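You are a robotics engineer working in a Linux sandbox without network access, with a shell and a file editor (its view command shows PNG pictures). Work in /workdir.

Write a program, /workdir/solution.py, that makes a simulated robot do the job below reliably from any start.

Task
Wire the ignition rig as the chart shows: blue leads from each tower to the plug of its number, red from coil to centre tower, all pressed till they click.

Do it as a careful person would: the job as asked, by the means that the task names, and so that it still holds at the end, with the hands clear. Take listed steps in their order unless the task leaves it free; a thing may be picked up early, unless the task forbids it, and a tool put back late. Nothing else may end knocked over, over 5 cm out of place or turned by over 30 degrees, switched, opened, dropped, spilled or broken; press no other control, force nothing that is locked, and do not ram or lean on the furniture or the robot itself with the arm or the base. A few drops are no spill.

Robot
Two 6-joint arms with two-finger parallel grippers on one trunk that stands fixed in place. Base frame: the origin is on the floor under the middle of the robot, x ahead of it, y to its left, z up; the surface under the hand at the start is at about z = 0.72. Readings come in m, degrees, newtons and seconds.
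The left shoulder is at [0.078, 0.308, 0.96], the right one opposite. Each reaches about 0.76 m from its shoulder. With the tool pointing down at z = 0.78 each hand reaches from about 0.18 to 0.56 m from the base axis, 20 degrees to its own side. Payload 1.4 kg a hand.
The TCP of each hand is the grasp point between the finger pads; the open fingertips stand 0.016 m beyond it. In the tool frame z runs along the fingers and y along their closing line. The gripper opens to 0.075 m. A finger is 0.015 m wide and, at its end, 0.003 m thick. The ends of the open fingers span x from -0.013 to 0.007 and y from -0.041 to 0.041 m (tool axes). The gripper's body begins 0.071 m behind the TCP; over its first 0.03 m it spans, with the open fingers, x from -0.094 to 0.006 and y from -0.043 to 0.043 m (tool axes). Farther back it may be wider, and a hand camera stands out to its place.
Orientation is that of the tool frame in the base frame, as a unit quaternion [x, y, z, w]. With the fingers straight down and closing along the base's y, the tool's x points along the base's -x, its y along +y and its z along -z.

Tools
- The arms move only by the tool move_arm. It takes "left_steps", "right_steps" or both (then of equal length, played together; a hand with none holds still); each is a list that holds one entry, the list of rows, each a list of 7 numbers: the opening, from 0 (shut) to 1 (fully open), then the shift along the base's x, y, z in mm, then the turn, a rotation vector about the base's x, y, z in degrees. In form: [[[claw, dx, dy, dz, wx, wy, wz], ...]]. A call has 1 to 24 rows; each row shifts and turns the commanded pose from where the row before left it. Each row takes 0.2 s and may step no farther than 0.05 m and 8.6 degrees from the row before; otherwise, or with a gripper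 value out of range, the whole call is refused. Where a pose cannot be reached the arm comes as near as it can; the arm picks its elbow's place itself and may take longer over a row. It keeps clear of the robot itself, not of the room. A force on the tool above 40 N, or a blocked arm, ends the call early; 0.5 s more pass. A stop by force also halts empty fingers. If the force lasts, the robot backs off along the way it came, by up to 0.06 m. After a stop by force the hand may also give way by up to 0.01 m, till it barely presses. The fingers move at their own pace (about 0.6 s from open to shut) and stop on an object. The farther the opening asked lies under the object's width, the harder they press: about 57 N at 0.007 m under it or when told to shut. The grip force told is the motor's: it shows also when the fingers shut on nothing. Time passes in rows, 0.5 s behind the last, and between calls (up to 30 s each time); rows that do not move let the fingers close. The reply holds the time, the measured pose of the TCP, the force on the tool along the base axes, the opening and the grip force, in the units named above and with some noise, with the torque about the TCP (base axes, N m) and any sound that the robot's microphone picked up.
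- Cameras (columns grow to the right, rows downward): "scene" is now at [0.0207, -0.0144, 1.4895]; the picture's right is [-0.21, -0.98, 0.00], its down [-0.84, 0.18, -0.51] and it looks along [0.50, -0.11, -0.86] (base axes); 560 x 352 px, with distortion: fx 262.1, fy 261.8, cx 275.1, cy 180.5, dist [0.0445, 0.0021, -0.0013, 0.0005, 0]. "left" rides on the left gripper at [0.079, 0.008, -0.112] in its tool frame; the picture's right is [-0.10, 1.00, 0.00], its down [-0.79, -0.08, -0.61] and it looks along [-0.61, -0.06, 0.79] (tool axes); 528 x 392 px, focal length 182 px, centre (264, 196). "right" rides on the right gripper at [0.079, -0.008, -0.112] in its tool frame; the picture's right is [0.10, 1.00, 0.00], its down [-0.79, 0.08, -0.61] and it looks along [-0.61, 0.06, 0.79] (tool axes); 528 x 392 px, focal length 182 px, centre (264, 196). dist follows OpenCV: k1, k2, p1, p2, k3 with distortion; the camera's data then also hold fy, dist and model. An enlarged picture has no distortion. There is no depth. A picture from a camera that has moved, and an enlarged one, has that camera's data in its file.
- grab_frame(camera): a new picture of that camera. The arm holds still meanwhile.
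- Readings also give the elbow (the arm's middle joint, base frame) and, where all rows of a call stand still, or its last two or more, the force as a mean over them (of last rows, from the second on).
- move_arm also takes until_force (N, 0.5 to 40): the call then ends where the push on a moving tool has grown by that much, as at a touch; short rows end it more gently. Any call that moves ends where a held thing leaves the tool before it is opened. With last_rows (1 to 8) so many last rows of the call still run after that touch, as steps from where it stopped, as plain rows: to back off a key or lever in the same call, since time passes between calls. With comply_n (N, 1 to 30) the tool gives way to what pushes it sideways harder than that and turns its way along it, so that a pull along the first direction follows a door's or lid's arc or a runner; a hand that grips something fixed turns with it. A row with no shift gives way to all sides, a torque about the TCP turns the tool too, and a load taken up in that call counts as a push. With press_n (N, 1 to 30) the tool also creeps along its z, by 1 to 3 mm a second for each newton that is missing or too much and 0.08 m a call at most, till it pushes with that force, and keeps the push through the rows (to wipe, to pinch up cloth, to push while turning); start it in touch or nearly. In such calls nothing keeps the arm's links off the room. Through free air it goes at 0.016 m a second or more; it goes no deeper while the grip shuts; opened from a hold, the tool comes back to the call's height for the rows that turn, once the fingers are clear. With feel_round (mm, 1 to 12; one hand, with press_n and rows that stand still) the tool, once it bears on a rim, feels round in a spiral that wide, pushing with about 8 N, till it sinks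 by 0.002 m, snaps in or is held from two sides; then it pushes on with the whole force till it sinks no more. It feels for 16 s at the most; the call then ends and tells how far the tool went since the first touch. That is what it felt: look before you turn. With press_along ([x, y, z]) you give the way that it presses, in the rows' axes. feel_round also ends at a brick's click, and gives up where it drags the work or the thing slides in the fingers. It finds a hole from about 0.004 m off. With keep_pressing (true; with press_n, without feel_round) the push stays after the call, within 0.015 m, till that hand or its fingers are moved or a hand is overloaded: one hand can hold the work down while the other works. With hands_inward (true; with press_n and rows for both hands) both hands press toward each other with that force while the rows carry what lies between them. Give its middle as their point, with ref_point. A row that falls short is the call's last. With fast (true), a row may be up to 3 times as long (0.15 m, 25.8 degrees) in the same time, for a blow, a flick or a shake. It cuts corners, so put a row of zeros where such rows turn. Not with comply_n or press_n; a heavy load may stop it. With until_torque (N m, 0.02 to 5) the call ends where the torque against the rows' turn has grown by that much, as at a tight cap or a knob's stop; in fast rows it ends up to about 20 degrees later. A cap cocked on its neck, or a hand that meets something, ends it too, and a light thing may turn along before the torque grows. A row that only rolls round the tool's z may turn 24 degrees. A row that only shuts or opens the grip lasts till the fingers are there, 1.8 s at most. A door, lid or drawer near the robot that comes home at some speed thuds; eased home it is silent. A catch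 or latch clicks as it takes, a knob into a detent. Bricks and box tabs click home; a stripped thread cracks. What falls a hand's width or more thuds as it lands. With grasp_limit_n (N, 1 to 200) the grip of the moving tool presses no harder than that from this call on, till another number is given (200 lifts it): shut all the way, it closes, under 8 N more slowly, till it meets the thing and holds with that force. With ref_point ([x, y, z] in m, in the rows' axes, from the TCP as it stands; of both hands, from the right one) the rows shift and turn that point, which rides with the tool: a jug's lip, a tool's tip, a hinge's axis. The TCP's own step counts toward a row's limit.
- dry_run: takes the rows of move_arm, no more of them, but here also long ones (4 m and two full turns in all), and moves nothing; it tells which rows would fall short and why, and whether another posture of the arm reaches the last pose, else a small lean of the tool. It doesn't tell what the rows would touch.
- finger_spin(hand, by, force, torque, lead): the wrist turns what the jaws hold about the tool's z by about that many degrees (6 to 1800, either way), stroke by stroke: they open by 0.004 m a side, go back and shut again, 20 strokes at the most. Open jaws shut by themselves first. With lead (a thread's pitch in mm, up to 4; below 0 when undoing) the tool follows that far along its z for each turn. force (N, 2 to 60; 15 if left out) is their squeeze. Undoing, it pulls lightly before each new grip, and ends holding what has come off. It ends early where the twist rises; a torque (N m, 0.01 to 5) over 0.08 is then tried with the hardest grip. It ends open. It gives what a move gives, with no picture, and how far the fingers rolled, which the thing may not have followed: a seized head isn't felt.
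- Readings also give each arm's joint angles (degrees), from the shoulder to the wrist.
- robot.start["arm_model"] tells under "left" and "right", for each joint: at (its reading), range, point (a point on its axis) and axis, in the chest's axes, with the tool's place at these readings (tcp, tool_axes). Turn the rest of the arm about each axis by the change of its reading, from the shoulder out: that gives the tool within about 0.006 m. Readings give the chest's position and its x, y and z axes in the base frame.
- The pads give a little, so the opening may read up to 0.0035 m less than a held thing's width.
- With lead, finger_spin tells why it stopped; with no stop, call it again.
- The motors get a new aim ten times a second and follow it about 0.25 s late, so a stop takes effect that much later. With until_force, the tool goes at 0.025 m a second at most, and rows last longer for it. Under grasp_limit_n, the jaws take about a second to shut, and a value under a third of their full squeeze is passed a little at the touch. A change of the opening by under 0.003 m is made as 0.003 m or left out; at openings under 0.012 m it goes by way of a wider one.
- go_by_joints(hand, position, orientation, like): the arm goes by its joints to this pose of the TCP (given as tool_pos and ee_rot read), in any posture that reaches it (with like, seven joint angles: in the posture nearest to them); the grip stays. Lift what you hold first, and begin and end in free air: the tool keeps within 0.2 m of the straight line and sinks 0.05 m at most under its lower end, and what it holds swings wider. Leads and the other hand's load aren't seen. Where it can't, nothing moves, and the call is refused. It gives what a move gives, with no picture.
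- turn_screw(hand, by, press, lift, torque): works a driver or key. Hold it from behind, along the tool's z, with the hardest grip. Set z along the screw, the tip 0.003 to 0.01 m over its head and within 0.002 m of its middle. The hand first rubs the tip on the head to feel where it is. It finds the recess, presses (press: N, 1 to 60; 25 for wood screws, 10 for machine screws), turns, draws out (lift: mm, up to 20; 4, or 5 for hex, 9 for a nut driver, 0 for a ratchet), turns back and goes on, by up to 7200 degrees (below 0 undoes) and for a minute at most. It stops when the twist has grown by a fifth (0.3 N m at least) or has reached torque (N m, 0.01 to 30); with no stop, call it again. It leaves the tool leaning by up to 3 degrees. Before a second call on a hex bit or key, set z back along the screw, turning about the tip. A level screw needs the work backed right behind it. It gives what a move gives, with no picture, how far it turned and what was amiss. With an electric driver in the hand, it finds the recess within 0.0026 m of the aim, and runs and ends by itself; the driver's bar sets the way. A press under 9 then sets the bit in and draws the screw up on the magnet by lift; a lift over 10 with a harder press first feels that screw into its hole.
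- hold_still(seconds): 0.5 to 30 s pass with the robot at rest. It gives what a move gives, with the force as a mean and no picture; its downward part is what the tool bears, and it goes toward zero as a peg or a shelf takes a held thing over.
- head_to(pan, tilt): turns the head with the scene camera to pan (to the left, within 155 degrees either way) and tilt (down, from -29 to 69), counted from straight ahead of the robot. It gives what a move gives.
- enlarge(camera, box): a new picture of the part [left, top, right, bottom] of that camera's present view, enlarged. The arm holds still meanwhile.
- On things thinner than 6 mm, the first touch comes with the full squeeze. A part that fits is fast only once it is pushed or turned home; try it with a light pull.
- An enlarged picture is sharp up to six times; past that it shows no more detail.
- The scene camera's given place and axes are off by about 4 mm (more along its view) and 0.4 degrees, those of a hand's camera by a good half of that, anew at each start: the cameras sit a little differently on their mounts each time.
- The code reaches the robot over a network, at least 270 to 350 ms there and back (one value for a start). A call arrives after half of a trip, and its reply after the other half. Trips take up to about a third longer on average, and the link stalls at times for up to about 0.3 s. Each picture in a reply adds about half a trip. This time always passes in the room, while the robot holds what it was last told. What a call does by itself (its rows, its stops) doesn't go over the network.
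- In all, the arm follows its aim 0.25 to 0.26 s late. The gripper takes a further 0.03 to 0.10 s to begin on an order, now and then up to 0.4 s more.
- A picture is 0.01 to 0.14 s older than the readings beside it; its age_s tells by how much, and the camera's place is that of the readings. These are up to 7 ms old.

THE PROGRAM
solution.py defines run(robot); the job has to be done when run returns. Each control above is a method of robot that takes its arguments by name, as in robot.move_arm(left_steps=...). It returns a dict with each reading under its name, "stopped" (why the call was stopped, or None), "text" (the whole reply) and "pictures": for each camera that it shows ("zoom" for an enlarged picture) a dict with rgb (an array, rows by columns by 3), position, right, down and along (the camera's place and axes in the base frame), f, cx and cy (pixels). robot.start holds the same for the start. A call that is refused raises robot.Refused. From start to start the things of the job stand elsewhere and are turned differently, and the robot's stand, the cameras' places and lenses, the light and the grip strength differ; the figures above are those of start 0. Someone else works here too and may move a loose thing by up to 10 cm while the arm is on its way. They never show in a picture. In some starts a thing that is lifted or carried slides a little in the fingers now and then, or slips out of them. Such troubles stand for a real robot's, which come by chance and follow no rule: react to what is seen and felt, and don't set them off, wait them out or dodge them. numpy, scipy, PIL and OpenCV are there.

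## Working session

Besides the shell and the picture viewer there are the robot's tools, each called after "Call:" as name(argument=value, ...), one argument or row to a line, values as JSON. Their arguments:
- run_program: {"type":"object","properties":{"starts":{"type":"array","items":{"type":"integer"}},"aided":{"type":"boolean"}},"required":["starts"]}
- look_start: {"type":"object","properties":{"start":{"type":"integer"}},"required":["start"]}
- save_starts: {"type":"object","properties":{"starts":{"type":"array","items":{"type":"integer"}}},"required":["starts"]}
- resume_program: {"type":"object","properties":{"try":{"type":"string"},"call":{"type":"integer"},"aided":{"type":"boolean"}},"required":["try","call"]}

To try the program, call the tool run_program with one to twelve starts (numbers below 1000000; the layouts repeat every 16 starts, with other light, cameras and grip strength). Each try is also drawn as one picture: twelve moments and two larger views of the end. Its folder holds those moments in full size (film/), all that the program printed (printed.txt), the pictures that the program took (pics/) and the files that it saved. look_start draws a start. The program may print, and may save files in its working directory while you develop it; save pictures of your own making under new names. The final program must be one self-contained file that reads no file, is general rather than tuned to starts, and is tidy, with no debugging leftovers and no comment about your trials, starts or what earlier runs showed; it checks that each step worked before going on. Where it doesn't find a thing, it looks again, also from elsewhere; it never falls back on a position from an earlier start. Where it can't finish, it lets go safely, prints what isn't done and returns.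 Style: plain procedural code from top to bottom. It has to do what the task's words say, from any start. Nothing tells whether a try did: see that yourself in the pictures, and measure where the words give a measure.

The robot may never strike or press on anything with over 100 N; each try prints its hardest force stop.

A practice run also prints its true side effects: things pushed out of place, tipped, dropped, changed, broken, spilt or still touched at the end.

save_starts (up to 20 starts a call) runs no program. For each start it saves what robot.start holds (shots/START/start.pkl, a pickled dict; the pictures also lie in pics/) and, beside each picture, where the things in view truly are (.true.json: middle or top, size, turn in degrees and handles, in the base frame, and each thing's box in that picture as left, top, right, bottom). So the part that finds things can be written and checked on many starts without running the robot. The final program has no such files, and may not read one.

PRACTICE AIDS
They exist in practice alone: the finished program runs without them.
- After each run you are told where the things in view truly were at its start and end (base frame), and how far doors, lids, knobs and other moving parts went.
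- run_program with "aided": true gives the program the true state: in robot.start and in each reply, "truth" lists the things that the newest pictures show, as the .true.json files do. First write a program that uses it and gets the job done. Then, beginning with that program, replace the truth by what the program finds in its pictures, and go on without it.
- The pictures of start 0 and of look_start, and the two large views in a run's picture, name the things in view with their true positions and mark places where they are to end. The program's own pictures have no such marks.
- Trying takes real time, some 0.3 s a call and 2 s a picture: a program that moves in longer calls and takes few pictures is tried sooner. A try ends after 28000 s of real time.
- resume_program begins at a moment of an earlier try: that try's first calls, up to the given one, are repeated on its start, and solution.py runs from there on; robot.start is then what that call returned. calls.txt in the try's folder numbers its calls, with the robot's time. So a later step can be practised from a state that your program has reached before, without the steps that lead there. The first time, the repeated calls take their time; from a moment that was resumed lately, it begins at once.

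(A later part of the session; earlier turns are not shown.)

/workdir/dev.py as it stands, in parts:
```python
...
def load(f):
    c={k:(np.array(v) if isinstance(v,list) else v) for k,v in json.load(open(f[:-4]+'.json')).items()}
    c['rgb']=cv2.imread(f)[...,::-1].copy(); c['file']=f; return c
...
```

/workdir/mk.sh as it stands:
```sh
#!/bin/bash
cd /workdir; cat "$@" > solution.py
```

View /workdir/v/a.png

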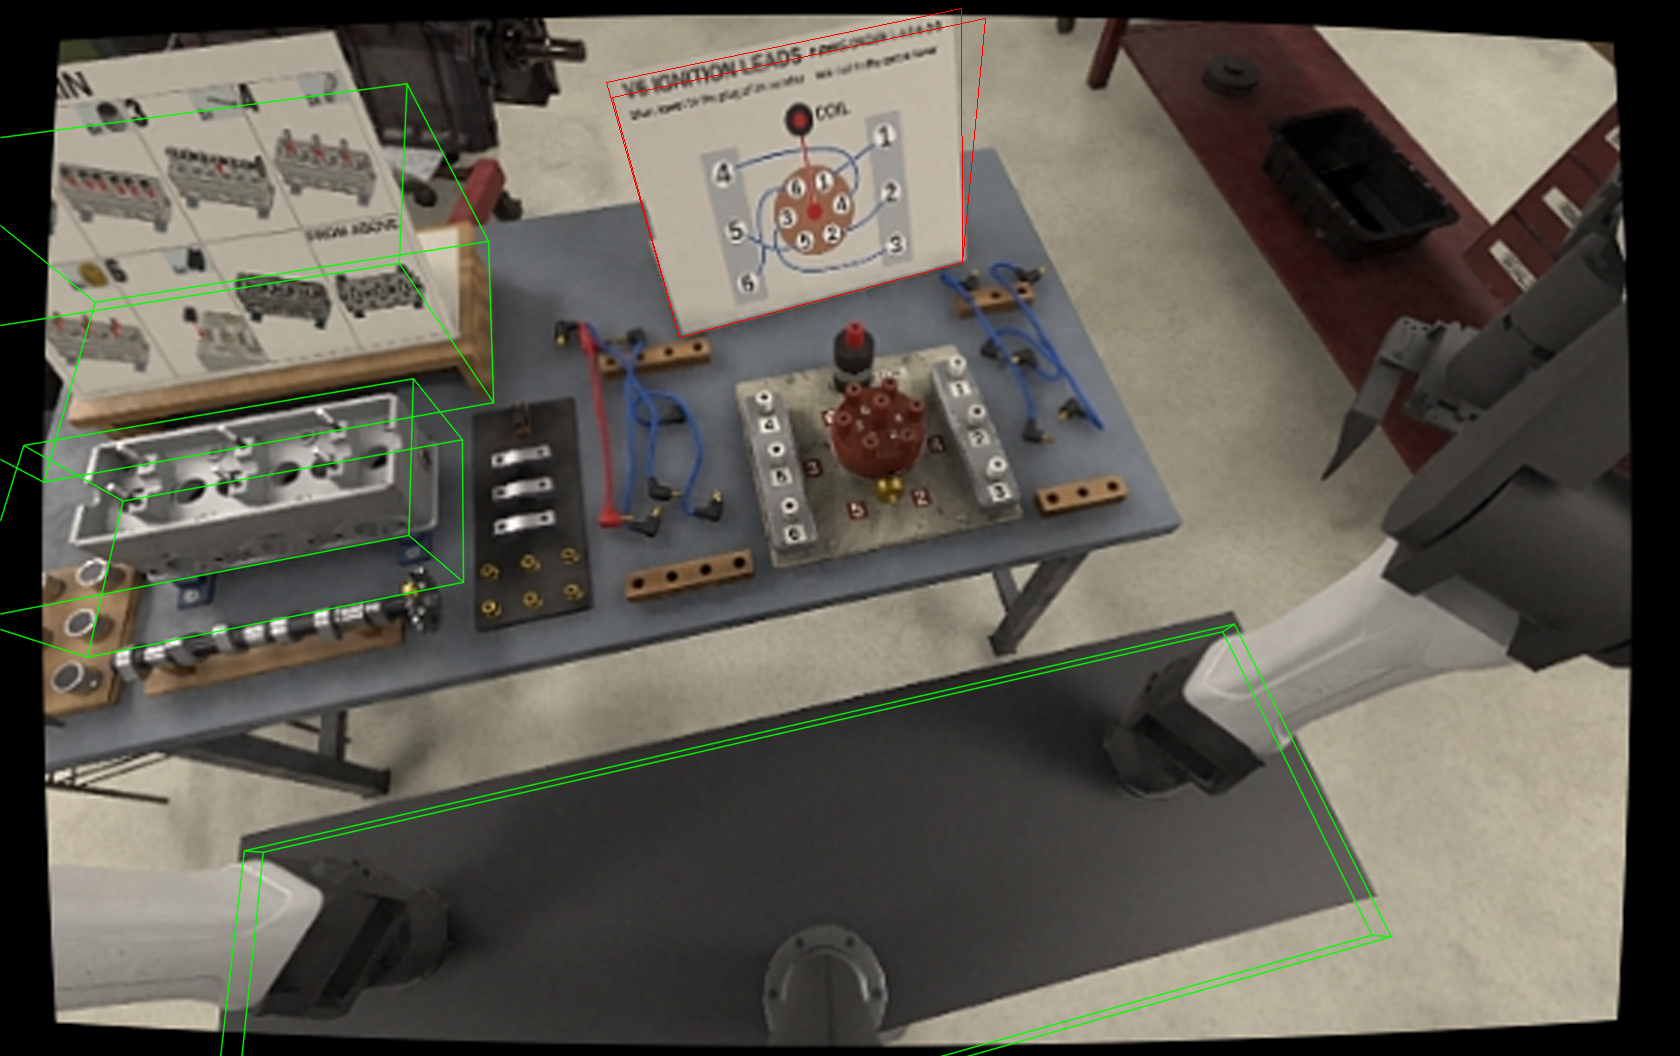

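```bash
cd /workdir; cat > src/p1_head.py <<'E'
"""Wire the ignition rig: six blue leads from tower to plug, the red one from coil to centre tower.

For each lead one hand lifts it off the bench by its cable. The other hand takes a dangling boot
along its pin, the first hand then takes the second boot likewise, and each hand presses its boot
into its socket. Lengths are in metres and angles in radians unless said otherwise.
"""
from itertools import permutations
from types import SimpleNamespace

import cv2
import numpy as np
from scipy import ndimage
from scipy.optimize import least_squares
from scipy.spatial import cKDTree
from scipy.spatial.transform import Rotation

cv2.setNumThreads(1)

# ---------------------------------------------------------------- the robot

SIDE = {"left": 1.0, "right": -1.0}
OTHER = {"left": "right", "right": "left"}
JOINT_LOW = np.radians([-100, -88, 22, -88, 2, -118])
JOINT_HIGH = np.radians([100, 118, 170, 88, 178, 118])
TCP_FROM_WRIST = np.array([0.044, 0.0, 0.1663])
FULL_OPENING = 0.075
UP = np.array([0.0, 0.0, 1.0])
# Balls that wrap a finger: x, y (outward from its pad), z, radius.
FINGER_BALLS = np.array([
    [0.001, 0.0015, 0.0125, 0.0037], [-0.004, 0.0015, 0.0125, 0.0037],
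    [0.001, 0.003, 0.004, 0.005], [-0.008, 0.003, 0.004, 0.005],
    [0.000, 0.004, -0.007, 0.007], [-0.013, 0.004, -0.007, 0.007],
    [-0.002, 0.006, -0.021, 0.009], [-0.020, 0.006, -0.021, 0.009],
    [-0.005, 0.009, -0.038, 0.012], [-0.033, 0.009, -0.038, 0.012],
    [-0.008, 0.012, -0.058, 0.015], [-0.041, 0.012, -0.058, 0.015], [-0.074, 0.012, -0.062, 0.015]])
# Balls that wrap the gripper's body, its motors, the camera and its bracket (tool frame).
HAND_BALLS = np.array(
    [[x, y, -0.085, 0.018] for x in (-0.009, -0.044, -0.079) for y in (-0.028, 0.0, 0.028)]
    + [[-0.044, 0.0, z, 0.034] for z in (-0.115, -0.145, -0.175)]
    + [[0.088, 0.0, -0.123, 0.021], [0.052, 0.0, -0.126, 0.013], [0.018, 0.0, -0.126, 0.013]])

# ---------------------------------------------------------------- the bench, in the rig's frame
# The origin is on the floor under the cap's middle and x points at the coil.

TABLE_Z = 0.72
SOCKETS = {"centre tower": (0.0, 0.0, 0.845), "coil": (0.118, 0.0, 0.833)}
for _place, _number in enumerate((1, 4, 2, 5, 3, 6)):  # the firing order, clockwise
    _angle = np.radians(-30 - 60 * _place)
    SOCKETS["tower %d" % _number] = (0.042 * np.cos(_angle), 0.042 * np.sin(_angle), 0.825)
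    SOCKETS["plug %d" % _number] = (0.075 - 0.075 * ((_number - 1) % 3), -0.12 if _number < 4 else 0.12, 0.789)
SOCKETS = {name: np.array(place) for name, place in SOCKETS.items()}
RACK_HOLES = np.array([[x, y, 0.742] for x in (-0.109, 0.211)
                       for y in (0.301, 0.263, 0.225, 0.187, -0.187, -0.225, -0.263)])
LANDMARKS = np.vstack([list(SOCKETS.values()), RACK_HOLES])
TABLE = (-0.167, 0.55, -0.335, 1.3)
# Boxes (x from, x to, y from, y to, top) and upright cylinders (x, y, radius, top).
BOXES = np.array([
    TABLE + (TABLE_Z,), (-0.12, 0.152, -0.15, 0.15, 0.728),
    (-0.112, 0.098, 0.098, 0.142, 0.762), (-0.112, 0.098, -0.142, -0.098, 0.762),
    (-0.122, -0.096, 0.171, 0.317, 0.742), (0.198, 0.224, 0.171, 0.317, 0.742),
    (-0.122, -0.096, -0.279, -0.171, 0.742), (0.198, 0.224, -0.279, -0.171, 0.742),
    (-0.092, -0.05, -0.02, 0.02, 0.765),
    (-0.12, 0.18, 0.355, 0.48, 0.725), (-0.11, 0.17, 0.37, 0.47, 0.76),
    (-0.14, 0.18, 0.5, 1.3, 0.85), (0.19, 0.55, 0.45, 1.3, 0.93), (0.27, 0.55, 0.47, 1.3, 1.1)])
CYLINDERS = np.array([(0.0, 0.0, 0.06, 0.798), (0.0, 0.0, 0.045, 0.806), (0.118, 0.0, 0.027, 0.812)]
                     + [(x, y, 0.0095, z) for x, y, z in SOCKETS.values()])
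CHART_LEAN = 0.22
CHART_HEIGHT = 0.34

S = SimpleNamespace()  # all that the program knows about the present run


# ---------------------------------------------------------------- geometry

def unit(v):
    v = np.asarray(v, float)
    return v / np.maximum(np.linalg.norm(v, axis=-1, keepdims=True), 1e-12)


def norm(v):
    return np.linalg.norm(v, axis=-1)


def dot(a, b):
    return (np.asarray(a) * b).sum(-1)


def turn(axis, angle):
    """Rotation matrices about the coordinate axis 0, 1 or 2."""
    angle = np.asarray(angle, float)
    i, j = (axis + 1) % 3, (axis + 2) % 3
    R = np.zeros(angle.shape + (3, 3))
    R[..., axis, axis] = 1
    R[..., i, i] = R[..., j, j] = np.cos(angle)
    R[..., j, i] = np.sin(angle)
    R[..., i, j] = -R[..., j, i]
    return R


def rotation(vector):
    return Rotation.from_rotvec(vector).as_matrix()


def rotvec(R):
    return Rotation.from_matrix(R).as_rotvec()


def pose(R, p):
    R, p = np.asarray(R, float), np.asarray(p, float)
    T = np.zeros(np.broadcast_shapes(R.shape[:-2], p.shape[:-1]) + (4, 4))
    T[..., :3, :3], T[..., :3, 3], T[..., 3, 3] = R, p, 1
    return T


def frame(z, x, p):
    """Pose at p with the given z axis and with its x axis as near to x as can be."""
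    z = unit(z)
    x = unit(x - dot(x, z)[..., None] * z)
    x, z = np.broadcast_arrays(x, z)
    return pose(np.stack([x, np.cross(z, x), z], -1), p)


def inverse(T):
    R = np.swapaxes(T[..., :3, :3], -1, -2)
    return pose(R, -(R @ T[..., :3, 3:])[..., 0])


def carry(T, points):
    """Points given in the frame T, expressed in the frame that T is given in."""
    points = np.asarray(points, float)
    if points.ndim == 1:
        return T[..., :3, :3] @ points + T[..., :3, 3]
    return points @ np.swapaxes(T[..., :3, :3], -1, -2) + T[..., None, :3, 3]


def shifted(T, shift):
    return pose(T[..., :3, :3], T[..., :3, 3] + shift)


def nudge(six):
    return pose(rotation(six[3:]), six[:3])


def heading(angle):
    return np.stack([np.cos(angle), np.sin(angle), np.zeros_like(angle)], -1)


def arm_chain(hand, q):
    """Tool pose, and the places of shoulder, elbow, wrist and wrist motor, for joint angles q."""
    s = SIDE[hand]
    R = turn(2, -s * q[..., 0])
    shoulder = np.array([0.06, 0.3 * s, 0.96]) + R @ [0.02, 0, 0]
    R = R @ turn(1, q[..., 1])
    elbow = shoulder + R @ [0, 0, 0.264]
    R = R @ turn(1, q[..., 2] - np.pi / 2)
    wrist = elbow + R @ [0.245, 0, 0.06]
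    R = R @ turn(1, q[..., 3])
    centre = wrist + R @ [0.074, 0, 0]
    motor = centre + R @ [0, 0, 0.05]
    R = R @ turn(2, s * (q[..., 4] - np.pi / 2)) @ turn(0, -s * q[..., 5]) @ turn(1, np.pi / 2)
    return pose(R, centre + R @ TCP_FROM_WRIST), shoulder, elbow, wrist, motor


def forward(hand, q):
    return arm_chain(hand, q)[0]


def joints_for(hand, T):
    """Joint angles that put the tool at T; NaN where it is out of reach."""
    s = SIDE[hand]
    R = T[..., :3, :3]
    w = T[..., :3, 3] - R @ TCP_FROM_WRIST - [0.06, 0.3 * s, 0.96]
    bearing = np.arctan2(w[..., 1], w[..., 0])
    M = turn(2, -bearing) @ R @ turn(1, -np.pi / 2)
    yaw = np.arcsin(np.clip(M[..., 1, 0], -1, 1))
    pitch = np.arctan2(-M[..., 2, 0], M[..., 0, 0])
    roll = np.arctan2(-M[..., 1, 2], M[..., 1, 1])
    out = np.hypot(w[..., 0], w[..., 1]) - 0.02 - 0.074 * np.cos(pitch)
    up = w[..., 2] + 0.074 * np.sin(pitch)
    upper, fore = 0.264, np.hypot(0.245, 0.06)
    c = (out ** 2 + up ** 2 - upper ** 2 - fore ** 2) / (2 * upper * fore)
    bend = np.arccos(np.where(np.abs(c) <= 1, c, np.nan))
    q2 = np.arctan2(out, up) - np.arctan2(fore * np.sin(bend), upper + fore * np.cos(bend))
    q3 = bend + np.arctan2(0.06, 0.245)
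    return np.stack([-s * bearing, q2, q3, pitch - q2 - q3 + np.pi / 2, np.pi / 2 + s * yaw, -s * roll], -1)


def joint_room(hand, q):
    """How far the true joint angles q are from the nearest end stop; negative where out of reach."""
    read = q - S.calibration[ARM_PART[hand]][:6]
    return np.nan_to_num(np.minimum(read - JOINT_LOW, JOINT_HIGH - read).min(-1), nan=-9.0)


# ---------------------------------------------------------------- clearances

def hand_balls(opening):
    finger = FINGER_BALLS + [0, opening / 2, 0, 0]
    return np.vstack([finger, finger * [1, -1, 1, 1], HAND_BALLS])


def arm_balls(hand, q, opening):
    """Centres and radii of balls that wrap hand and arm; the fingers come first."""
    T, shoulder, elbow, wrist, motor = arm_chain(hand, q)
    balls = hand_balls(opening)
    links = [motor, wrist] + [elbow + t * (wrist - elbow) for t in (0.75, 0.5, 0.25, 0.0)]
    links += [shoulder + t * (elbow - shoulder) for t in (0.7, 0.4)]
    centres = np.concatenate([carry(T, balls[:, :3]), np.stack(links, -2)], -2)
    return centres, np.r_[balls[:, 3], 0.042, 0.048, 0.045, 0.045, 0.05, 0.06, 0.05, 0.05]


def box_distance(dx, dy, dz):
    outside = np.sqrt(np.maximum(dx, 0) ** 2 + np.maximum(dy, 0) ** 2 + np.maximum(dz, 0) ** 2)
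    return outside + np.minimum(np.maximum(np.maximum(dx, dy), dz), 0)


def bench_distance(points):
    """Signed distance from base-frame points to the bench and all that stands on it."""
    x, y, z = np.moveaxis(to_rig(points).astype(np.float32), -1, 0)
    d = np.full(x.shape, 1.0, np.float32)
    for x0, x1, y0, y1, top in BOXES.astype(np.float32):
        d = np.minimum(d, box_distance(np.maximum(x0 - x, x - x1), np.maximum(y0 - y, y - y1), z - top))
    near = (np.abs(x - 0.02) < 0.22) & (np.abs(y) < 0.22) & (z < 0.96)
    xn, yn, zn = x[near][:, None], y[near][:, None], z[near][:, None]
    posts = np.vstack([CYLINDERS] + [np.r_[SOCKETS[name][:2], 0.009, SOCKETS[name][2] + 0.025] for name in S.plugged])
    radial = np.hypot(xn - posts[:, 0], yn - posts[:, 1]) - posts[:, 2]
    d[near] = np.minimum(d[near], box_distance(radial, -1.0, zn - posts[:, 3]).min(-1))
    cx, cy, yaw, half = S.chart
    ahead = (x - cx) * np.cos(yaw) + (y - cy) * np.sin(yaw)
    aside = (y - cy) * np.cos(yaw) - (x - cx) * np.sin(yaw)
    front = (z - TABLE_Z) * np.sin(CHART_LEAN) - ahead * np.cos(CHART_LEAN)
    return np.minimum(d, box_distance(front, np.abs(aside) - half, z - TABLE_Z - CHART_HEIGHT))


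def trunk_distance(points):
    """Signed distance to the plate that carries the arms and to the camera's mast."""
    x, y, z = np.moveaxis(points, -1, 0)
    plate = box_distance(np.abs(x - 0.035) - 0.12, np.abs(y) - 0.41, np.abs(z - 0.86) - 0.04)
    return np.minimum(plate, np.hypot(x + 0.03, y) - 0.08)


def room_gaps(hand, q, opening):
    """Gap between each ball of the arm and the fixed things."""
    centres, radii = arm_balls(hand, q, opening)
    d = np.minimum(bench_distance(centres), trunk_distance(centres)) - radii
    d[..., -2:] = np.maximum(d[..., -2:], 0.05)
    own = norm(centres[..., :-8, None, :] - centres[..., None, -2:, :]).min(-1) - radii[:-8] - 0.045
    d[..., :-8] = np.minimum(d[..., :-8], own)
    return d


def arms_gap(hand, q, opening, other_q, other_opening):
    """Smallest gap between the two arms."""
    a, ra = arm_balls(hand, q, opening)
    b, rb = arm_balls(OTHER[hand], other_q, other_opening)
    square = dot(a, a)[..., :, None] + dot(b, b)[..., None, :] - 2 * a @ np.swapaxes(b, -1, -2)
    return (np.sqrt(np.maximum(square, 0)) - ra[:, None] - rb).min((-1, -2))


def sight_gap(eye, target, centres, radii):
    """By how much the balls miss the line of sight from eye to target."""
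    eye, span = np.asarray(eye)[..., None, :], (np.asarray(target) - eye)[..., None, :]
    t = np.clip(dot(centres - eye, span) / dot(span, span), 0, 1)
    return (norm(centres - eye - t[..., None] * span) - radii).min(-1)

E
cat > src/p2_cam.py <<'E'

# ---------------------------------------------------------------- cameras and calibration
# The calibration holds the rig's place (x, y, z, yaw), the scene camera's mounting error, and for
# each arm its six joint offsets and its camera's mounting error.

SCENE_PART = slice(4, 10)
ARM_PART = {"left": slice(10, 22), "right": slice(22, 34)}
CALIBRATION_SPREAD = np.r_[0.05, 0.05, 0.003, 0.1, 0.004, 0.004, 0.006, [0.006] * 3,
                           np.tile([0.011] * 3 + [0.03] * 3 + [0.0025] * 3 + [0.004] * 3, 2)]
VIEW_SPREAD = {"scene": np.r_[[0.0002] * 3, [0.0003] * 3], "hand": np.r_[[0.0007] * 3, [0.0025] * 3]}
MOUNT = {hand: frame([-0.6094, -0.06 * s, 0.7906], np.array([-0.098 * s, 0.9952, 0.0]), [0.0795, 0.0078 * s, -0.1116])
         for hand, s in SIDE.items()}


def rig_pose(calibration=None):
    c = S.calibration if calibration is None else calibration
    return pose(turn(2, c[3]), c[:3])


def to_rig(points):
    T = rig_pose()
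    return (points - T[:3, 3]) @ T[:3, :3]


def socket_place(name):
    return carry(rig_pose(), SOCKETS[name])


def mount(hand, calibration=None):
    c = S.calibration if calibration is None else calibration
    return MOUNT[hand] @ nudge(c[ARM_PART[hand]][6:])


def camera_pose(view, calibration):
    if view.camera == "scene":
        return view.told @ nudge(calibration[SCENE_PART])
    q = view.joints + calibration[ARM_PART[view.camera]][:6]
    return forward(view.camera, q) @ mount(view.camera, calibration)


def make_view(camera, picture):
    """A picture with its camera's data; view.T is the calibrated pose of the camera."""
    told = frame(picture["along"], np.asarray(picture["right"], float), picture["position"])
    view = SimpleNamespace(camera=camera, rgb=np.asarray(picture["rgb"]), told=told, f=picture["f"],
                           centre=np.array([picture["cx"], picture["cy"]], float))
    view.size = np.array(view.rgb.shape[1::-1])
    if camera != "scene":
        view.joints = joints_for(camera, told @ inverse(MOUNT[camera]))
    view.T = camera_pose(view, S.calibration)
    return view


def project(view, points, T=None):
    T = view.T if T is None else T
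    local = (np.asarray(points, float) - T[:3, 3]) @ T[:3, :3]
    return view.centre + view.f * local[..., :2] / np.maximum(local[..., 2:], 1e-3)


def depth(view, points):
    return (points - view.T[:3, 3]) @ view.T[:3, 2]


def rays(view, pixels):
    flat = (np.asarray(pixels, float) - view.centre) / view.f
    return unit(np.concatenate([flat, np.ones(flat.shape[:-1] + (1,))], -1) @ view.T[:3, :3].T)


def at_height(view, pixels, z):
    d = rays(view, pixels)
    return view.T[:3, 3] + d * (z - view.T[2, 3]) / np.minimum(d[..., 2:], -1e-3)


def inside(view, pixels, border=0):
    return ((pixels >= border) & (pixels <= view.size - 1 - border)).all(-1)


def sample(image, pixels, outside=0.0):
    """Bilinear samples of a float32 image at an array of pixel positions."""
    flat = np.asarray(pixels, np.float32).reshape(-1, 2)
    count = len(flat)
    flat = np.vstack([flat, np.zeros((1024 - count % 1024, 2), np.float32)]).reshape(-1, 1024, 2)
    got = cv2.remap(image, flat, None, cv2.INTER_LINEAR, borderValue=(outside,) * 4)
    return got.reshape((-1,) + image.shape[2:])[:count].reshape(np.shape(pixels)[:-1] + image.shape[2:])


def camera_now(camera):
    if camera == "scene":
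        return S.scene.told @ nudge(S.calibration[SCENE_PART])
    return tool(camera) @ mount(camera)


def look(camera, points, margin, most=6.0):
    """An enlarged picture that holds the points with a margin around them."""
    whole = S.scene if camera == "scene" else S.hand_view
    points = np.reshape(points, (-1, 3))
    T = camera_now(camera)
    pixels = np.clip(project(whole, points, T), 0, whole.size)
    pad = margin * whole.f / np.maximum((points - T[:3, 3]) @ T[:3, 2], 0.05)[:, None]
    low, high = (pixels - pad).min(0), (pixels + pad).max(0)
    size = whole.size * np.clip(((high - low) / whole.size).max(), 1 / most, 1.0)
    corner = np.clip((low + high - size) / 2, 0, whole.size - size)
    box = [int(round(v)) for v in np.r_[corner, corner + size]]
    return make_view(camera, call("enlarge", camera=camera, box=box)["pictures"]["zoom"])


def dark_holes(view):
    """Dark ellipses in a picture, as rows of x, y and longer diameter in pixels."""
    grey = cv2.GaussianBlur(view.rgb.max(2).astype(np.float32), (0, 0), 0.6)
    groups = []
    for level in (28, 36, 46, 58, 72, 88, 105, 125, 150, 175):
        contours, tree = cv2.findContours((grey < level).astype(np.uint8), cv2.RETR_CCOMP, cv2.CHAIN_APPROX_NONE)
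        for k, contour in enumerate(contours):
            if tree[0, k, 3] >= 0 or not 8 <= len(contour) <= 330:
                continue
            (x, y), (a, b), _ = cv2.fitEllipse(contour)
            if not (min(a, b) >= max(3, 0.3 * max(a, b)) and 0.9 < cv2.contourArea(contour) / (np.pi * a * b / 4) < 1.1):
                continue
            same = [g for g in groups if abs(g[0][0] - x) + abs(g[0][1] - y) < 0.3 * g[0][2] + 1]
            if same:
                same[0].append((x, y, max(a, b) + 1))
            else:
                groups.append([(x, y, max(a, b) + 1)])
    return np.array([g[len(g) // 2] for g in groups if len(g) >= 2]).reshape(-1, 3)


def pair_up(pixels, holes, tolerance):
    """Indices of the expected pixels that have a hole near them, and of those holes."""
    d = norm(pixels[:, None] - holes[None, :, :2])
    near = np.flatnonzero(d.min(1) < tolerance)
    return near, d.argmin(1)[near]


def slopes(function, x, step=1e-5):
    value = function(x)
    return value, np.stack([(function(x + step * e) - value) / step for e in np.eye(len(x))], -1)


def update_calibration(measure, noise, extra_spread):
    """Iterated Kalman update; measure(calibration, extra) gives residuals that should vanish."""
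    count = len(S.calibration)
    prior = np.r_[S.calibration, 0 * extra_spread]
    P = np.diag(np.r_[np.zeros(count), extra_spread ** 2])
    P[:count, :count] = S.covariance
    x = prior.copy()
    for _ in range(3):
        r, J = slopes(lambda v: measure(v[:count], v[count:]), x)
        innovation = J @ P @ J.T + noise ** 2 * np.eye(len(r))
        gain = np.linalg.solve(innovation, J @ P).T
        surprise = J @ (x - prior) - r
        x = prior + gain @ surprise
    if surprise @ np.linalg.solve(innovation, surprise) > 4 * len(r) + 40:
        return None
    S.calibration = x[:count]
    P = (P - gain @ J @ P)[:count, :count]
    S.covariance = (P + P.T) / 2
    return x[count:]


def register(view, search=0.02, least=5):
    """Match the rig's holes in a picture, refine the calibration and pin the picture's pose to the rig."""
    holes = dark_holes(view)
    marks = carry(rig_pose(), LANDMARKS)
    expected = project(view, marks)
    if len(holes) < least:
        return False
    best = (np.array([], int),) * 2
    for k in np.flatnonzero(inside(view, expected, -search * view.f)):
        for hole in holes[norm(holes[:, :2] - expected[k]) < search * view.f]:
            seen, aimed = rays(view, hole[:2]), rays(view, expected[k])
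            for roll in (0.0,) if search < 0.05 else (0.0, -0.03, 0.03, -0.06, 0.06):
                T = pose(rotation(np.cross(seen, aimed) + roll * aimed) @ view.T[:3, :3], view.T[:3, 3])
                pairs = pair_up(project(view, marks, T), holes, min(0.015, search / 2) * view.f)
                if len(pairs[0]) > len(best[0]):
                    best = pairs
    i, j = best
    leeway = search * np.r_[[0.1] * 3, [0.5] * 3]
    for tolerance in (0.01 * view.f + 1, 0.003 * view.f + 1, 1.2):
        if len(i) < least:
            return False
        fit = least_squares(lambda e: np.r_[(project(view, marks[i], view.T @ nudge(e)) - holes[j, :2]).ravel() / 0.4,
                                            e / leeway], np.zeros(6), loss="soft_l1", x_scale=0.01)
        i, j = pair_up(project(view, marks, view.T @ nudge(fit.x)), holes, tolerance)
    if len(i) < least:
        return False

    def measure(calibration, extra):
        T = camera_pose(view, calibration) @ nudge(extra)
        return (project(view, carry(rig_pose(calibration), LANDMARKS[i]), T) - holes[j, :2]).ravel()

    extra = update_calibration(measure, 0.35, VIEW_SPREAD["scene" if view.camera == "scene" else "hand"])
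    if extra is not None:
        view.T = camera_pose(view, S.calibration) @ nudge(extra)
    return extra is not None


def rig_guess(view):
    """The rig's x, y and yaw that explain the most holes of a scene picture, and how many they are."""
    holes = dark_holes(view)
    towers = np.array([place for name, place in SOCKETS.items() if name.startswith("tower")])
    tops = at_height(view, holes[:, :2], towers[0, 2])
    best = (0, None)
    for a, b in permutations(range(len(holes)), 2):
        seen = tops[b] - tops[a]
        if a > b or norm(seen) > 0.09:
            continue
        for m, n in permutations(range(6), 2):
            known = towers[n] - towers[m]
            if abs(norm(seen) - norm(known)) < 0.003:
                yaw = (np.arctan2(seen[1], seen[0]) - np.arctan2(known[1], known[0]) + np.pi) % (2 * np.pi) - np.pi
                place = np.r_[(tops[a] - turn(2, yaw) @ towers[m])[:2], 0.0, yaw]
                count = len(pair_up(project(view, carry(rig_pose(place), LANDMARKS)), holes, 0.007 * view.f)[0])
                if count > best[0] and abs(yaw) < np.pi / 2:
                    best = (count, place)
    return best


def find_rig():
    """Find the rig by its brown cap and the pattern of its holes, and aim the head at it."""
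    pan, tilt = S.last["head pan, tilt"]
    for aim in ((pan, tilt), (0, 58), (35, 55), (-35, 55)):
        point_head(*aim)
        view = S.scene
        r, g, b = np.moveaxis(view.rgb.astype(np.float32), -1, 0)
        places = at_height(view, np.stack(np.meshgrid(*map(np.arange, view.size)), -1), 0.8)
        brown = (r > 1.6 * g) & (r > 1.7 * b) & (r > 40) & (norm(places[..., :2] - [0.3, 0]) < 0.45)
        density = cv2.GaussianBlur(brown.astype(np.float32), (0, 0), 0.025 * view.f)
        for _ in range(3):
            cap = places[np.unravel_index(density.argmax(), density.shape)]
            density[norm(places - cap) < 0.1] = 0
            close = look("scene", cap, 0.15)
            count, place = rig_guess(close)
            if count < 10:
                continue
            S.calibration[:4] = place
            middle = carry(rig_pose(), [0.03, 0.02, 0.85]) - view.T[:3, 3]
            point_head(np.degrees(np.arctan2(middle[1], middle[0])), np.degrees(np.arctan2(-middle[2], norm(middle[:2]))))
            if register(look("scene", carry(rig_pose(), LANDMARKS[:14]), 0.025), 0.03, 8):
                register(look("scene", carry(rig_pose(), LANDMARKS), 0.025))
                return True
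    return False


def point_head(pan, tilt):
    call("head_to", pan=float(pan), tilt=float(np.clip(tilt, -29, 69)))
    S.scene = make_view("scene", call("grab_frame", camera="scene")["pictures"]["scene"])


def viewing_poses(hand, target, near, far, count=6000):
    """Random joint angles, clear of everything, from which the hand's camera sees the target past its fingers."""
    away = S.random.normal(size=(count, 3)) * [1, 1, 0.7] + [0, 0, 1.2]
    eye = target + unit(away) * S.random.uniform(near, far, (count, 1))
    sight = frame(target - eye, heading(S.random.uniform(0, 2 * np.pi, count)), eye)
    sight = sight @ pose(turn(0, -S.random.uniform(0.15, 0.55, count)), np.zeros(3))
    q = joints_for(hand, sight @ inverse(mount(hand)))
    q = q[(joint_room(hand, q) > 0.08) & (unit(away)[:, 2] > 0.55)][:400]
    clear = room_gaps(hand, q, FULL_OPENING).min(-1) > 0.055
    return q[clear & (arms_gap(hand, q, FULL_OPENING, joints(OTHER[hand]), FULL_OPENING) > 0.05)]


def calibrate_arm(hand):
    """Look at the rig from postures that differ as much as they can."""
    target = carry(rig_pose(), [0.02, 0.0, 0.81])
    options = viewing_poses(hand, target, 0.22, 0.4)
    visited, good = [joints(hand)], 0
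    for _ in range(9):
        if good >= 5 or not len(options):
            break
        novelty = np.min([norm((options - q) * [1, 1, 1, 1, 1, 0.7]) for q in visited], 0)
        q = options[novelty.argmax()]
        visited.append(q)
        if travel({hand: q}):
            wait(0.4)
            view = look(hand, carry(rig_pose(), LANDMARKS[:14]), 0.03)
            good += register(view, 0.16 if good < 2 else 0.06, 7)
    return good >= 3

E
cat > src/p3_move.py <<'E'

# ---------------------------------------------------------------- moving

def call(name, **arguments):
    reply = getattr(S.robot, name)(**arguments)
    if "time_s" in reply:
        S.last = reply
    return reply


def read_pose(hand):
    return pose(Rotation.from_quat(S.last[hand + "_ee_rot"]).as_matrix(), S.last[hand + "_tool_pos"])


def joints(hand):
    """The true joint angles of an arm."""
    q = joints_for(hand, read_pose(hand))
    if np.isnan(q).any():
        q = np.radians(S.last[hand + "_joint angles"])[[0, 1, 3, 4, 5, 6]]
    return q + S.calibration[ARM_PART[hand]][:6]


def tool(hand):
    """The true pose of a hand's tool."""
    return forward(hand, joints(hand))


def opening(hand):
    return S.last[hand + "_opening"]


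def as_read(hand, q):
    """The tool's pose as the robot reads it at the true joint angles q."""
    return forward(hand, q - S.calibration[ARM_PART[hand]][:6])


def play(paths, **options):
    """Send each hand through its list of poses (as read), one to a row. Gives the reason for a stop, or None."""
    length = max(len(path) for path in paths.values())
    steps = {}
    for hand, path in paths.items():
        poses = np.array([S.aim[hand]] + list(path) + [path[-1]] * (length - len(path)))
        shifts = np.diff(poses[:, :3, 3], axis=0) * 1000
        turns = np.degrees(rotvec(poses[1:, :3, :3] @ np.swapaxes(poses[:-1, :3, :3], -1, -2)))
        claw = np.full((length, 1), np.clip(S.claw[hand] / FULL_OPENING, 0, 1))
        steps[hand + "_steps"] = np.hstack([claw, shifts, turns]).round(4).tolist()
        S.aim[hand] = poses[-1]
    for first in range(0, length, 24):
        reply = call("move_arm", **{key: [rows[first:first + 24]] for key, rows in steps.items()}, **options)
        if reply["stopped"]:
            break
    for hand in paths:
        if reply["stopped"] or "press_n" in options or norm(read_pose(hand)[:3, 3] - S.aim[hand][:3, 3]) > 0.03:
            S.aim[hand] = read_pose(hand)
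    return reply["stopped"]


def wait(seconds):
    call("hold_still", seconds=max(0.5, seconds))


def set_grip(hand, width, **options):
    S.claw[hand] = width
    play({hand: [S.aim[hand]]}, **options)


def eased(count):
    """Fractions of a way for so many rows, slow at both ends."""
    t = np.arange(1, count + 1) / count
    return 0.4 * t + 0.6 * t * t * (3 - 2 * t)


def glide(goals, speed=0.1, **options):
    """Move the tools in straight lines to true poses."""
    ends = {hand: as_read(hand, joints_for(hand, T)) for hand, T in goals.items()}
    if any(np.isnan(T).any() for T in ends.values()):
        return "out of reach"
    ways = {hand: (T[:3, 3] - S.aim[hand][:3, 3], rotvec(T[:3, :3] @ S.aim[hand][:3, :3].T)) for hand, T in ends.items()}
    count = max(max(norm(d) / (0.2 * speed), norm(w) / min(0.1, 1.2 * speed)) for d, w in ways.values())
    t = eased(int(count) + 1)[:, None]
    return play({hand: pose(rotation(t * w) @ S.aim[hand][:3, :3], S.aim[hand][:3, 3] + t * d)
                 for hand, (d, w) in ways.items()}, **options)


def settle(hand, T, tolerance=0.001, tries=4):
    """Correct the aim until the tool has come to rest at the true pose T."""
    goal = as_read(hand, joints_for(hand, T))
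    if np.isnan(goal).any():
        return False
    for attempt in range(tries + 1):
        now = read_pose(hand)
        shift, twist = goal[:3, 3] - now[:3, 3], rotvec(goal[:3, :3] @ now[:3, :3].T)
        if norm(shift) < tolerance and norm(twist) < 0.035:
            return True
        if attempt == tries or norm(shift) > 0.03 or norm(twist) > 0.25:
            return False
        aim = pose(rotation(0.5 * twist) @ S.aim[hand][:3, :3], S.aim[hand][:3, 3] + 0.7 * shift)
        if play({hand: [aim]}):
            return False


def way_points(way, step=0.05):
    """Configurations of both arms (rows of 2 x 6 angles) along straight pieces between the given ones."""
    pieces = [np.linspace(a, b, int(np.abs(b - a).max() / step) + 2)[1:] for a, b in zip(way, way[1:])]
    return np.concatenate([np.array(way[:1])] + pieces)


def way_gap(way, moving, extra):
    """How far a way of both arms keeps from trouble, beyond what its two ends allow."""
    q = way_points(way, 0.07)
    width = {hand: max(opening(hand), S.claw[hand]) for hand in SIDE}
    gaps = [arms_gap("left", q[:, 0], width["left"], q[:, 1], width["right"]) - 0.025]
    for k, hand in enumerate(SIDE):
        if hand in moving:
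            gaps.append(room_gaps(hand, q[:, k], width[hand]).min(-1) - 0.035)
            if len(S.strands):
                centres, radii = arm_balls(hand, q[:, k], width[hand])
                gaps.append((cKDTree(S.strands).query(centres, distance_upper_bound=0.1)[0] - radii).min(-1).clip(max=1) - 0.02)
    if extra:
        gaps += list(extra(dict(zip(SIDE, (q[:, 0], q[:, 1])))))
    gone = np.r_[0, np.cumsum(np.abs(np.diff(q, axis=0)).max((1, 2)))]
    worst = 0.0
    for gap in gaps:
        allowed = np.minimum(0, np.minimum(gap[0] + 0.05 * gone, gap[-1] + 0.05 * (gone[-1] - gone)))
        worst = min(worst, (gap - allowed + 0.004).min())
    return worst


def travel(goals, speed=0.2, extra=None):
    """Move to true joint angles on a way that keeps clear of things. extra(q) may add gaps of its own."""
    start = np.array([joints(hand) for hand in SIDE])
    end = np.array([goals.get(hand, start[k]) for k, hand in enumerate(SIDE)])
    free = np.array([[hand in goals] for hand in SIDE])
    best = (way_gap([start, end], goals, extra), [start, end])
    for attempt in range(60):
        if best[0] >= 0:
            break
        spread = 0.12 + 0.008 * attempt
        if len(best[1]) > 2 and attempt % 2:
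            vias = [q + free * S.random.normal(0, 0.12, (2, 6)) for q in best[1][1:-1]]
        else:
            vias = [start + t * (end - start) + free * (S.random.normal(0, spread, (2, 6)) - [0, spread, spread / 2, 0, 0, 0])
                    for t in ((0.5,) if attempt < 8 else (0.2, 0.8))]
        way = [start] + [np.clip(q, JOINT_LOW + 0.06, JOINT_HIGH - 0.06) * free + start * ~free for q in vias] + [end]
        gap = way_gap(way, goals, extra)
        if gap > best[0]:
            best = (gap, way)
    if best[0] < -0.015:
        return False
    q = way_points(best[1], 0.01)
    poses = {hand: as_read(hand, q[:, k]) for k, hand in enumerate(SIDE) if hand in goals}
    cost = np.max([np.maximum(norm(np.diff(T[:, :3, 3], axis=0)) / (0.2 * min(speed, 0.17)),
                              norm(rotvec(T[1:, :3, :3] @ np.swapaxes(T[:-1, :3, :3], -1, -2))) / min(0.1, 0.8 * speed))
                   for T in poses.values()], 0)
    cost = np.r_[0, np.cumsum(cost)]
    rows = np.minimum(np.searchsorted(cost, eased(int(cost[-1]) + 2) * cost[-1] - 1e-9), len(q) - 1)
    paths = {}
    for hand, T in poses.items():
        fade = (1 - eased(len(rows)))[:, None]
        lag = rotation(fade * rotvec(S.aim[hand][:3, :3] @ T[0, :3, :3].T))
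        paths[hand] = pose(lag @ T[rows, :3, :3], T[rows, :3, 3] + fade * (S.aim[hand][:3, 3] - T[0, :3, 3]))
    return not play(paths)


def rest_joints(hand):
    """A posture high above the bench and out of the scene camera's way."""
    return np.radians([-40.0, -20.0, 100.0, 60.0, 90.0, 0.0])


def begin(robot):
    S.robot, S.last = robot, robot.start
    S.random = np.random.default_rng(0)
    S.calibration = np.zeros(len(CALIBRATION_SPREAD))
    S.calibration[0] = 0.5
    S.covariance = np.diag(CALIBRATION_SPREAD ** 2)
    S.aim = {hand: read_pose(hand) for hand in SIDE}
    S.claw = {hand: FULL_OPENING for hand in SIDE}
    S.hand_view = make_view("left", robot.start["pictures"]["left"])
    S.chart = (0.23, 0.0, 0.0, 0.3)
    S.plugged = {}
    S.strands = np.zeros((0, 3))

E
cat > src/dev_tail.py <<'E'

# ================= development only
import pickle, os, time, sys, glob
np.set_printoptions(precision=4, suppress=True, linewidth=200)
_call = call
DEV = SimpleNamespace(n=0, log=[], t0=time.process_time())
def call(name, **arguments):
    r = _call(name, **arguments); DEV.n += 1
    DEV.log.append((DEV.n, name, arguments, {a: b for a, b in r.items() if a != 'pictures'}))
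    if r.get('stopped'): print('   [%d] STOP %s' % (DEV.n, r['stopped']))
    known = ('left', 'right', 'time_s', 'chest', 'head', 'stopped', 'text', 'pictures', 'truth')
    extra = {a: b for a, b in r.items() if not a.startswith(known) and 'times' not in a and a != 'taken'}
    if extra: print('   [%d] %s' % (DEV.n, extra))
    return r
def say(*a):
    print('[%d %.0fs cpu%.0f]' % (DEV.n, S.last['time_s'], time.process_time() - DEV.t0), *a, flush=True)
def checkpoint(tag='', **more):
    d = {k: v for k, v in vars(S).items() if k != 'robot'}; d['last'] = {a: b for a, b in S.last.items() if a != 'pictures'}
    pickle.dump((d, more), open('ck_%04d%s.pkl' % (DEV.n, tag), 'wb')); say('checkpoint', tag)
def restore(robot, path):
    d, more = pickle.load(open(glob.glob('/workdir/runs/' + path + '*.pkl')[0], 'rb')); vars(S).update(d); S.robot = robot
    DEV.n = int(path.split('ck_')[1][:4])
    return more
def keep(tag, *things):
    pickle.dump(things, open('keep_%04d_%s.pkl' % (DEV.n, tag), 'wb'))
def savelog(): pickle.dump(DEV.log, open('log.pkl', 'wb'))
E
cat > src/e3.py <<'E'
def run(robot):
    begin(robot)
    print(travel({h: rest_joints(h) for h in SIDE}))
    say(find_rig(), S.calibration[:10])
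    for h in SIDE:
        say(calibrate_arm(h), np.degrees(S.calibration[ARM_PART[h]][:6]), S.calibration[ARM_PART[h]][6:9]*1000, np.sqrt(np.diag(S.covariance))[ARM_PART[h]][6:9]*1000)
        for w in (0.07, 0.03, 0.0):
            set_grip(h, w); wait(0.5)
            v = look(h, carry(tool(h), [[0.005, -w/2, 0.016], [0.005, w/2, 0.016]]), 0.015); keep('tip', v, h, opening(h), tool(h), S.calibration)
        S.claw[h] = FULL_OPENING
        travel({h: rest_joints(h)})
    checkpoint()
    h = 'left'
    T = frame([0, 0, -1], np.array([-1., 0, 0]), [0.33, 0.1, 0.9])
    travel({h: joints_for(h, T)})
    def err(): return ((tool(h)[:3, 3] - T[:3, 3]) * 1000).round(1), np.degrees(rotvec(tool(h)[:3, :3] @ T[:3, :3].T)).round(1)
    for i in range(4): print('wait', err()); wait(0.5)
    for d in ([3, 0, 0], [-1, 0, 0], [0, 1, 0], [0, -2, 0], [0, 0, -10], [0.5, 0.5, 0], [-30, 20, 0], [0,0,2]):
        T = shifted(T, np.array(d) / 1000); glide({h: T}); print(d, *err(), end=' | '); wait(0.5); print(err()[0], end=' | '); wait(0.5); print(err()[0])
    for d in ([30, 0, 0], [-1, 0, 0], [0, 1, 0], [0, -2, 0], [0, 0, -10], [0.5, 0.5, 0]):
        T = shifted(T, np.array(d) / 1000); glide({h: T}); n = DEV.n; print(d, err()[0], settle(h, T, 0.0005), DEV.n - n, err()[0], end=' '); wait(1); print(err()[0])
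    savelog()
E
./mk.sh src/p1_head.py src/p2_cam.py src/p3_move.py src/dev_tail.py src/e3.py
python3 - <<'E'
import runpy,pickle,time,numpy as np
g=runpy.run_path('solution.py'); from types import SimpleNamespace as N
r=N(start=pickle.load(open('shots/1/start.pkl','rb'))); g['begin'](r); S=g['S']; S.calibration[:2]=[.38,-.13]
for h in ('left','right'):
    print(g['forward'](h,g['rest_joints'](h))[:3,3]); t=time.time(); q=g['viewing_poses'](h,np.array([.4,-.13,.81]),.22,.4); print(len(q),time.time()-t)
    T=g['forward'](h,q[0])@g['mount'](h); print(g['project'](S.hand_view,[.4,-.13,.81],T))
E
```

```text
[0.2755 0.4808 1.0973]
229 0.030586957931518555
[264.     144.6722]
[ 0.2755 -0.4808  1.0973]
290 0.01647472381591797
[264.     132.7146]
```

```bash
cd /workdir && ls && wc -l src/*.py
```

```text
ba0.py
ba1.pkl
ba1.py
ba2.pkl
ba2.py
ba3.py
ba4.py
dev.py
mk.sh
mont.py
ortho.py
pics
rig0.npy
runs
shots
solution.py
src
start0
v
   80 src/base.py
   26 src/dev_tail.py
   15 src/e1.py
   31 src/e2.py
   22 src/e3.py
  264 src/p1_head.py
  276 src/p2_cam.py
  182 src/p3_move.py
  896 total
```

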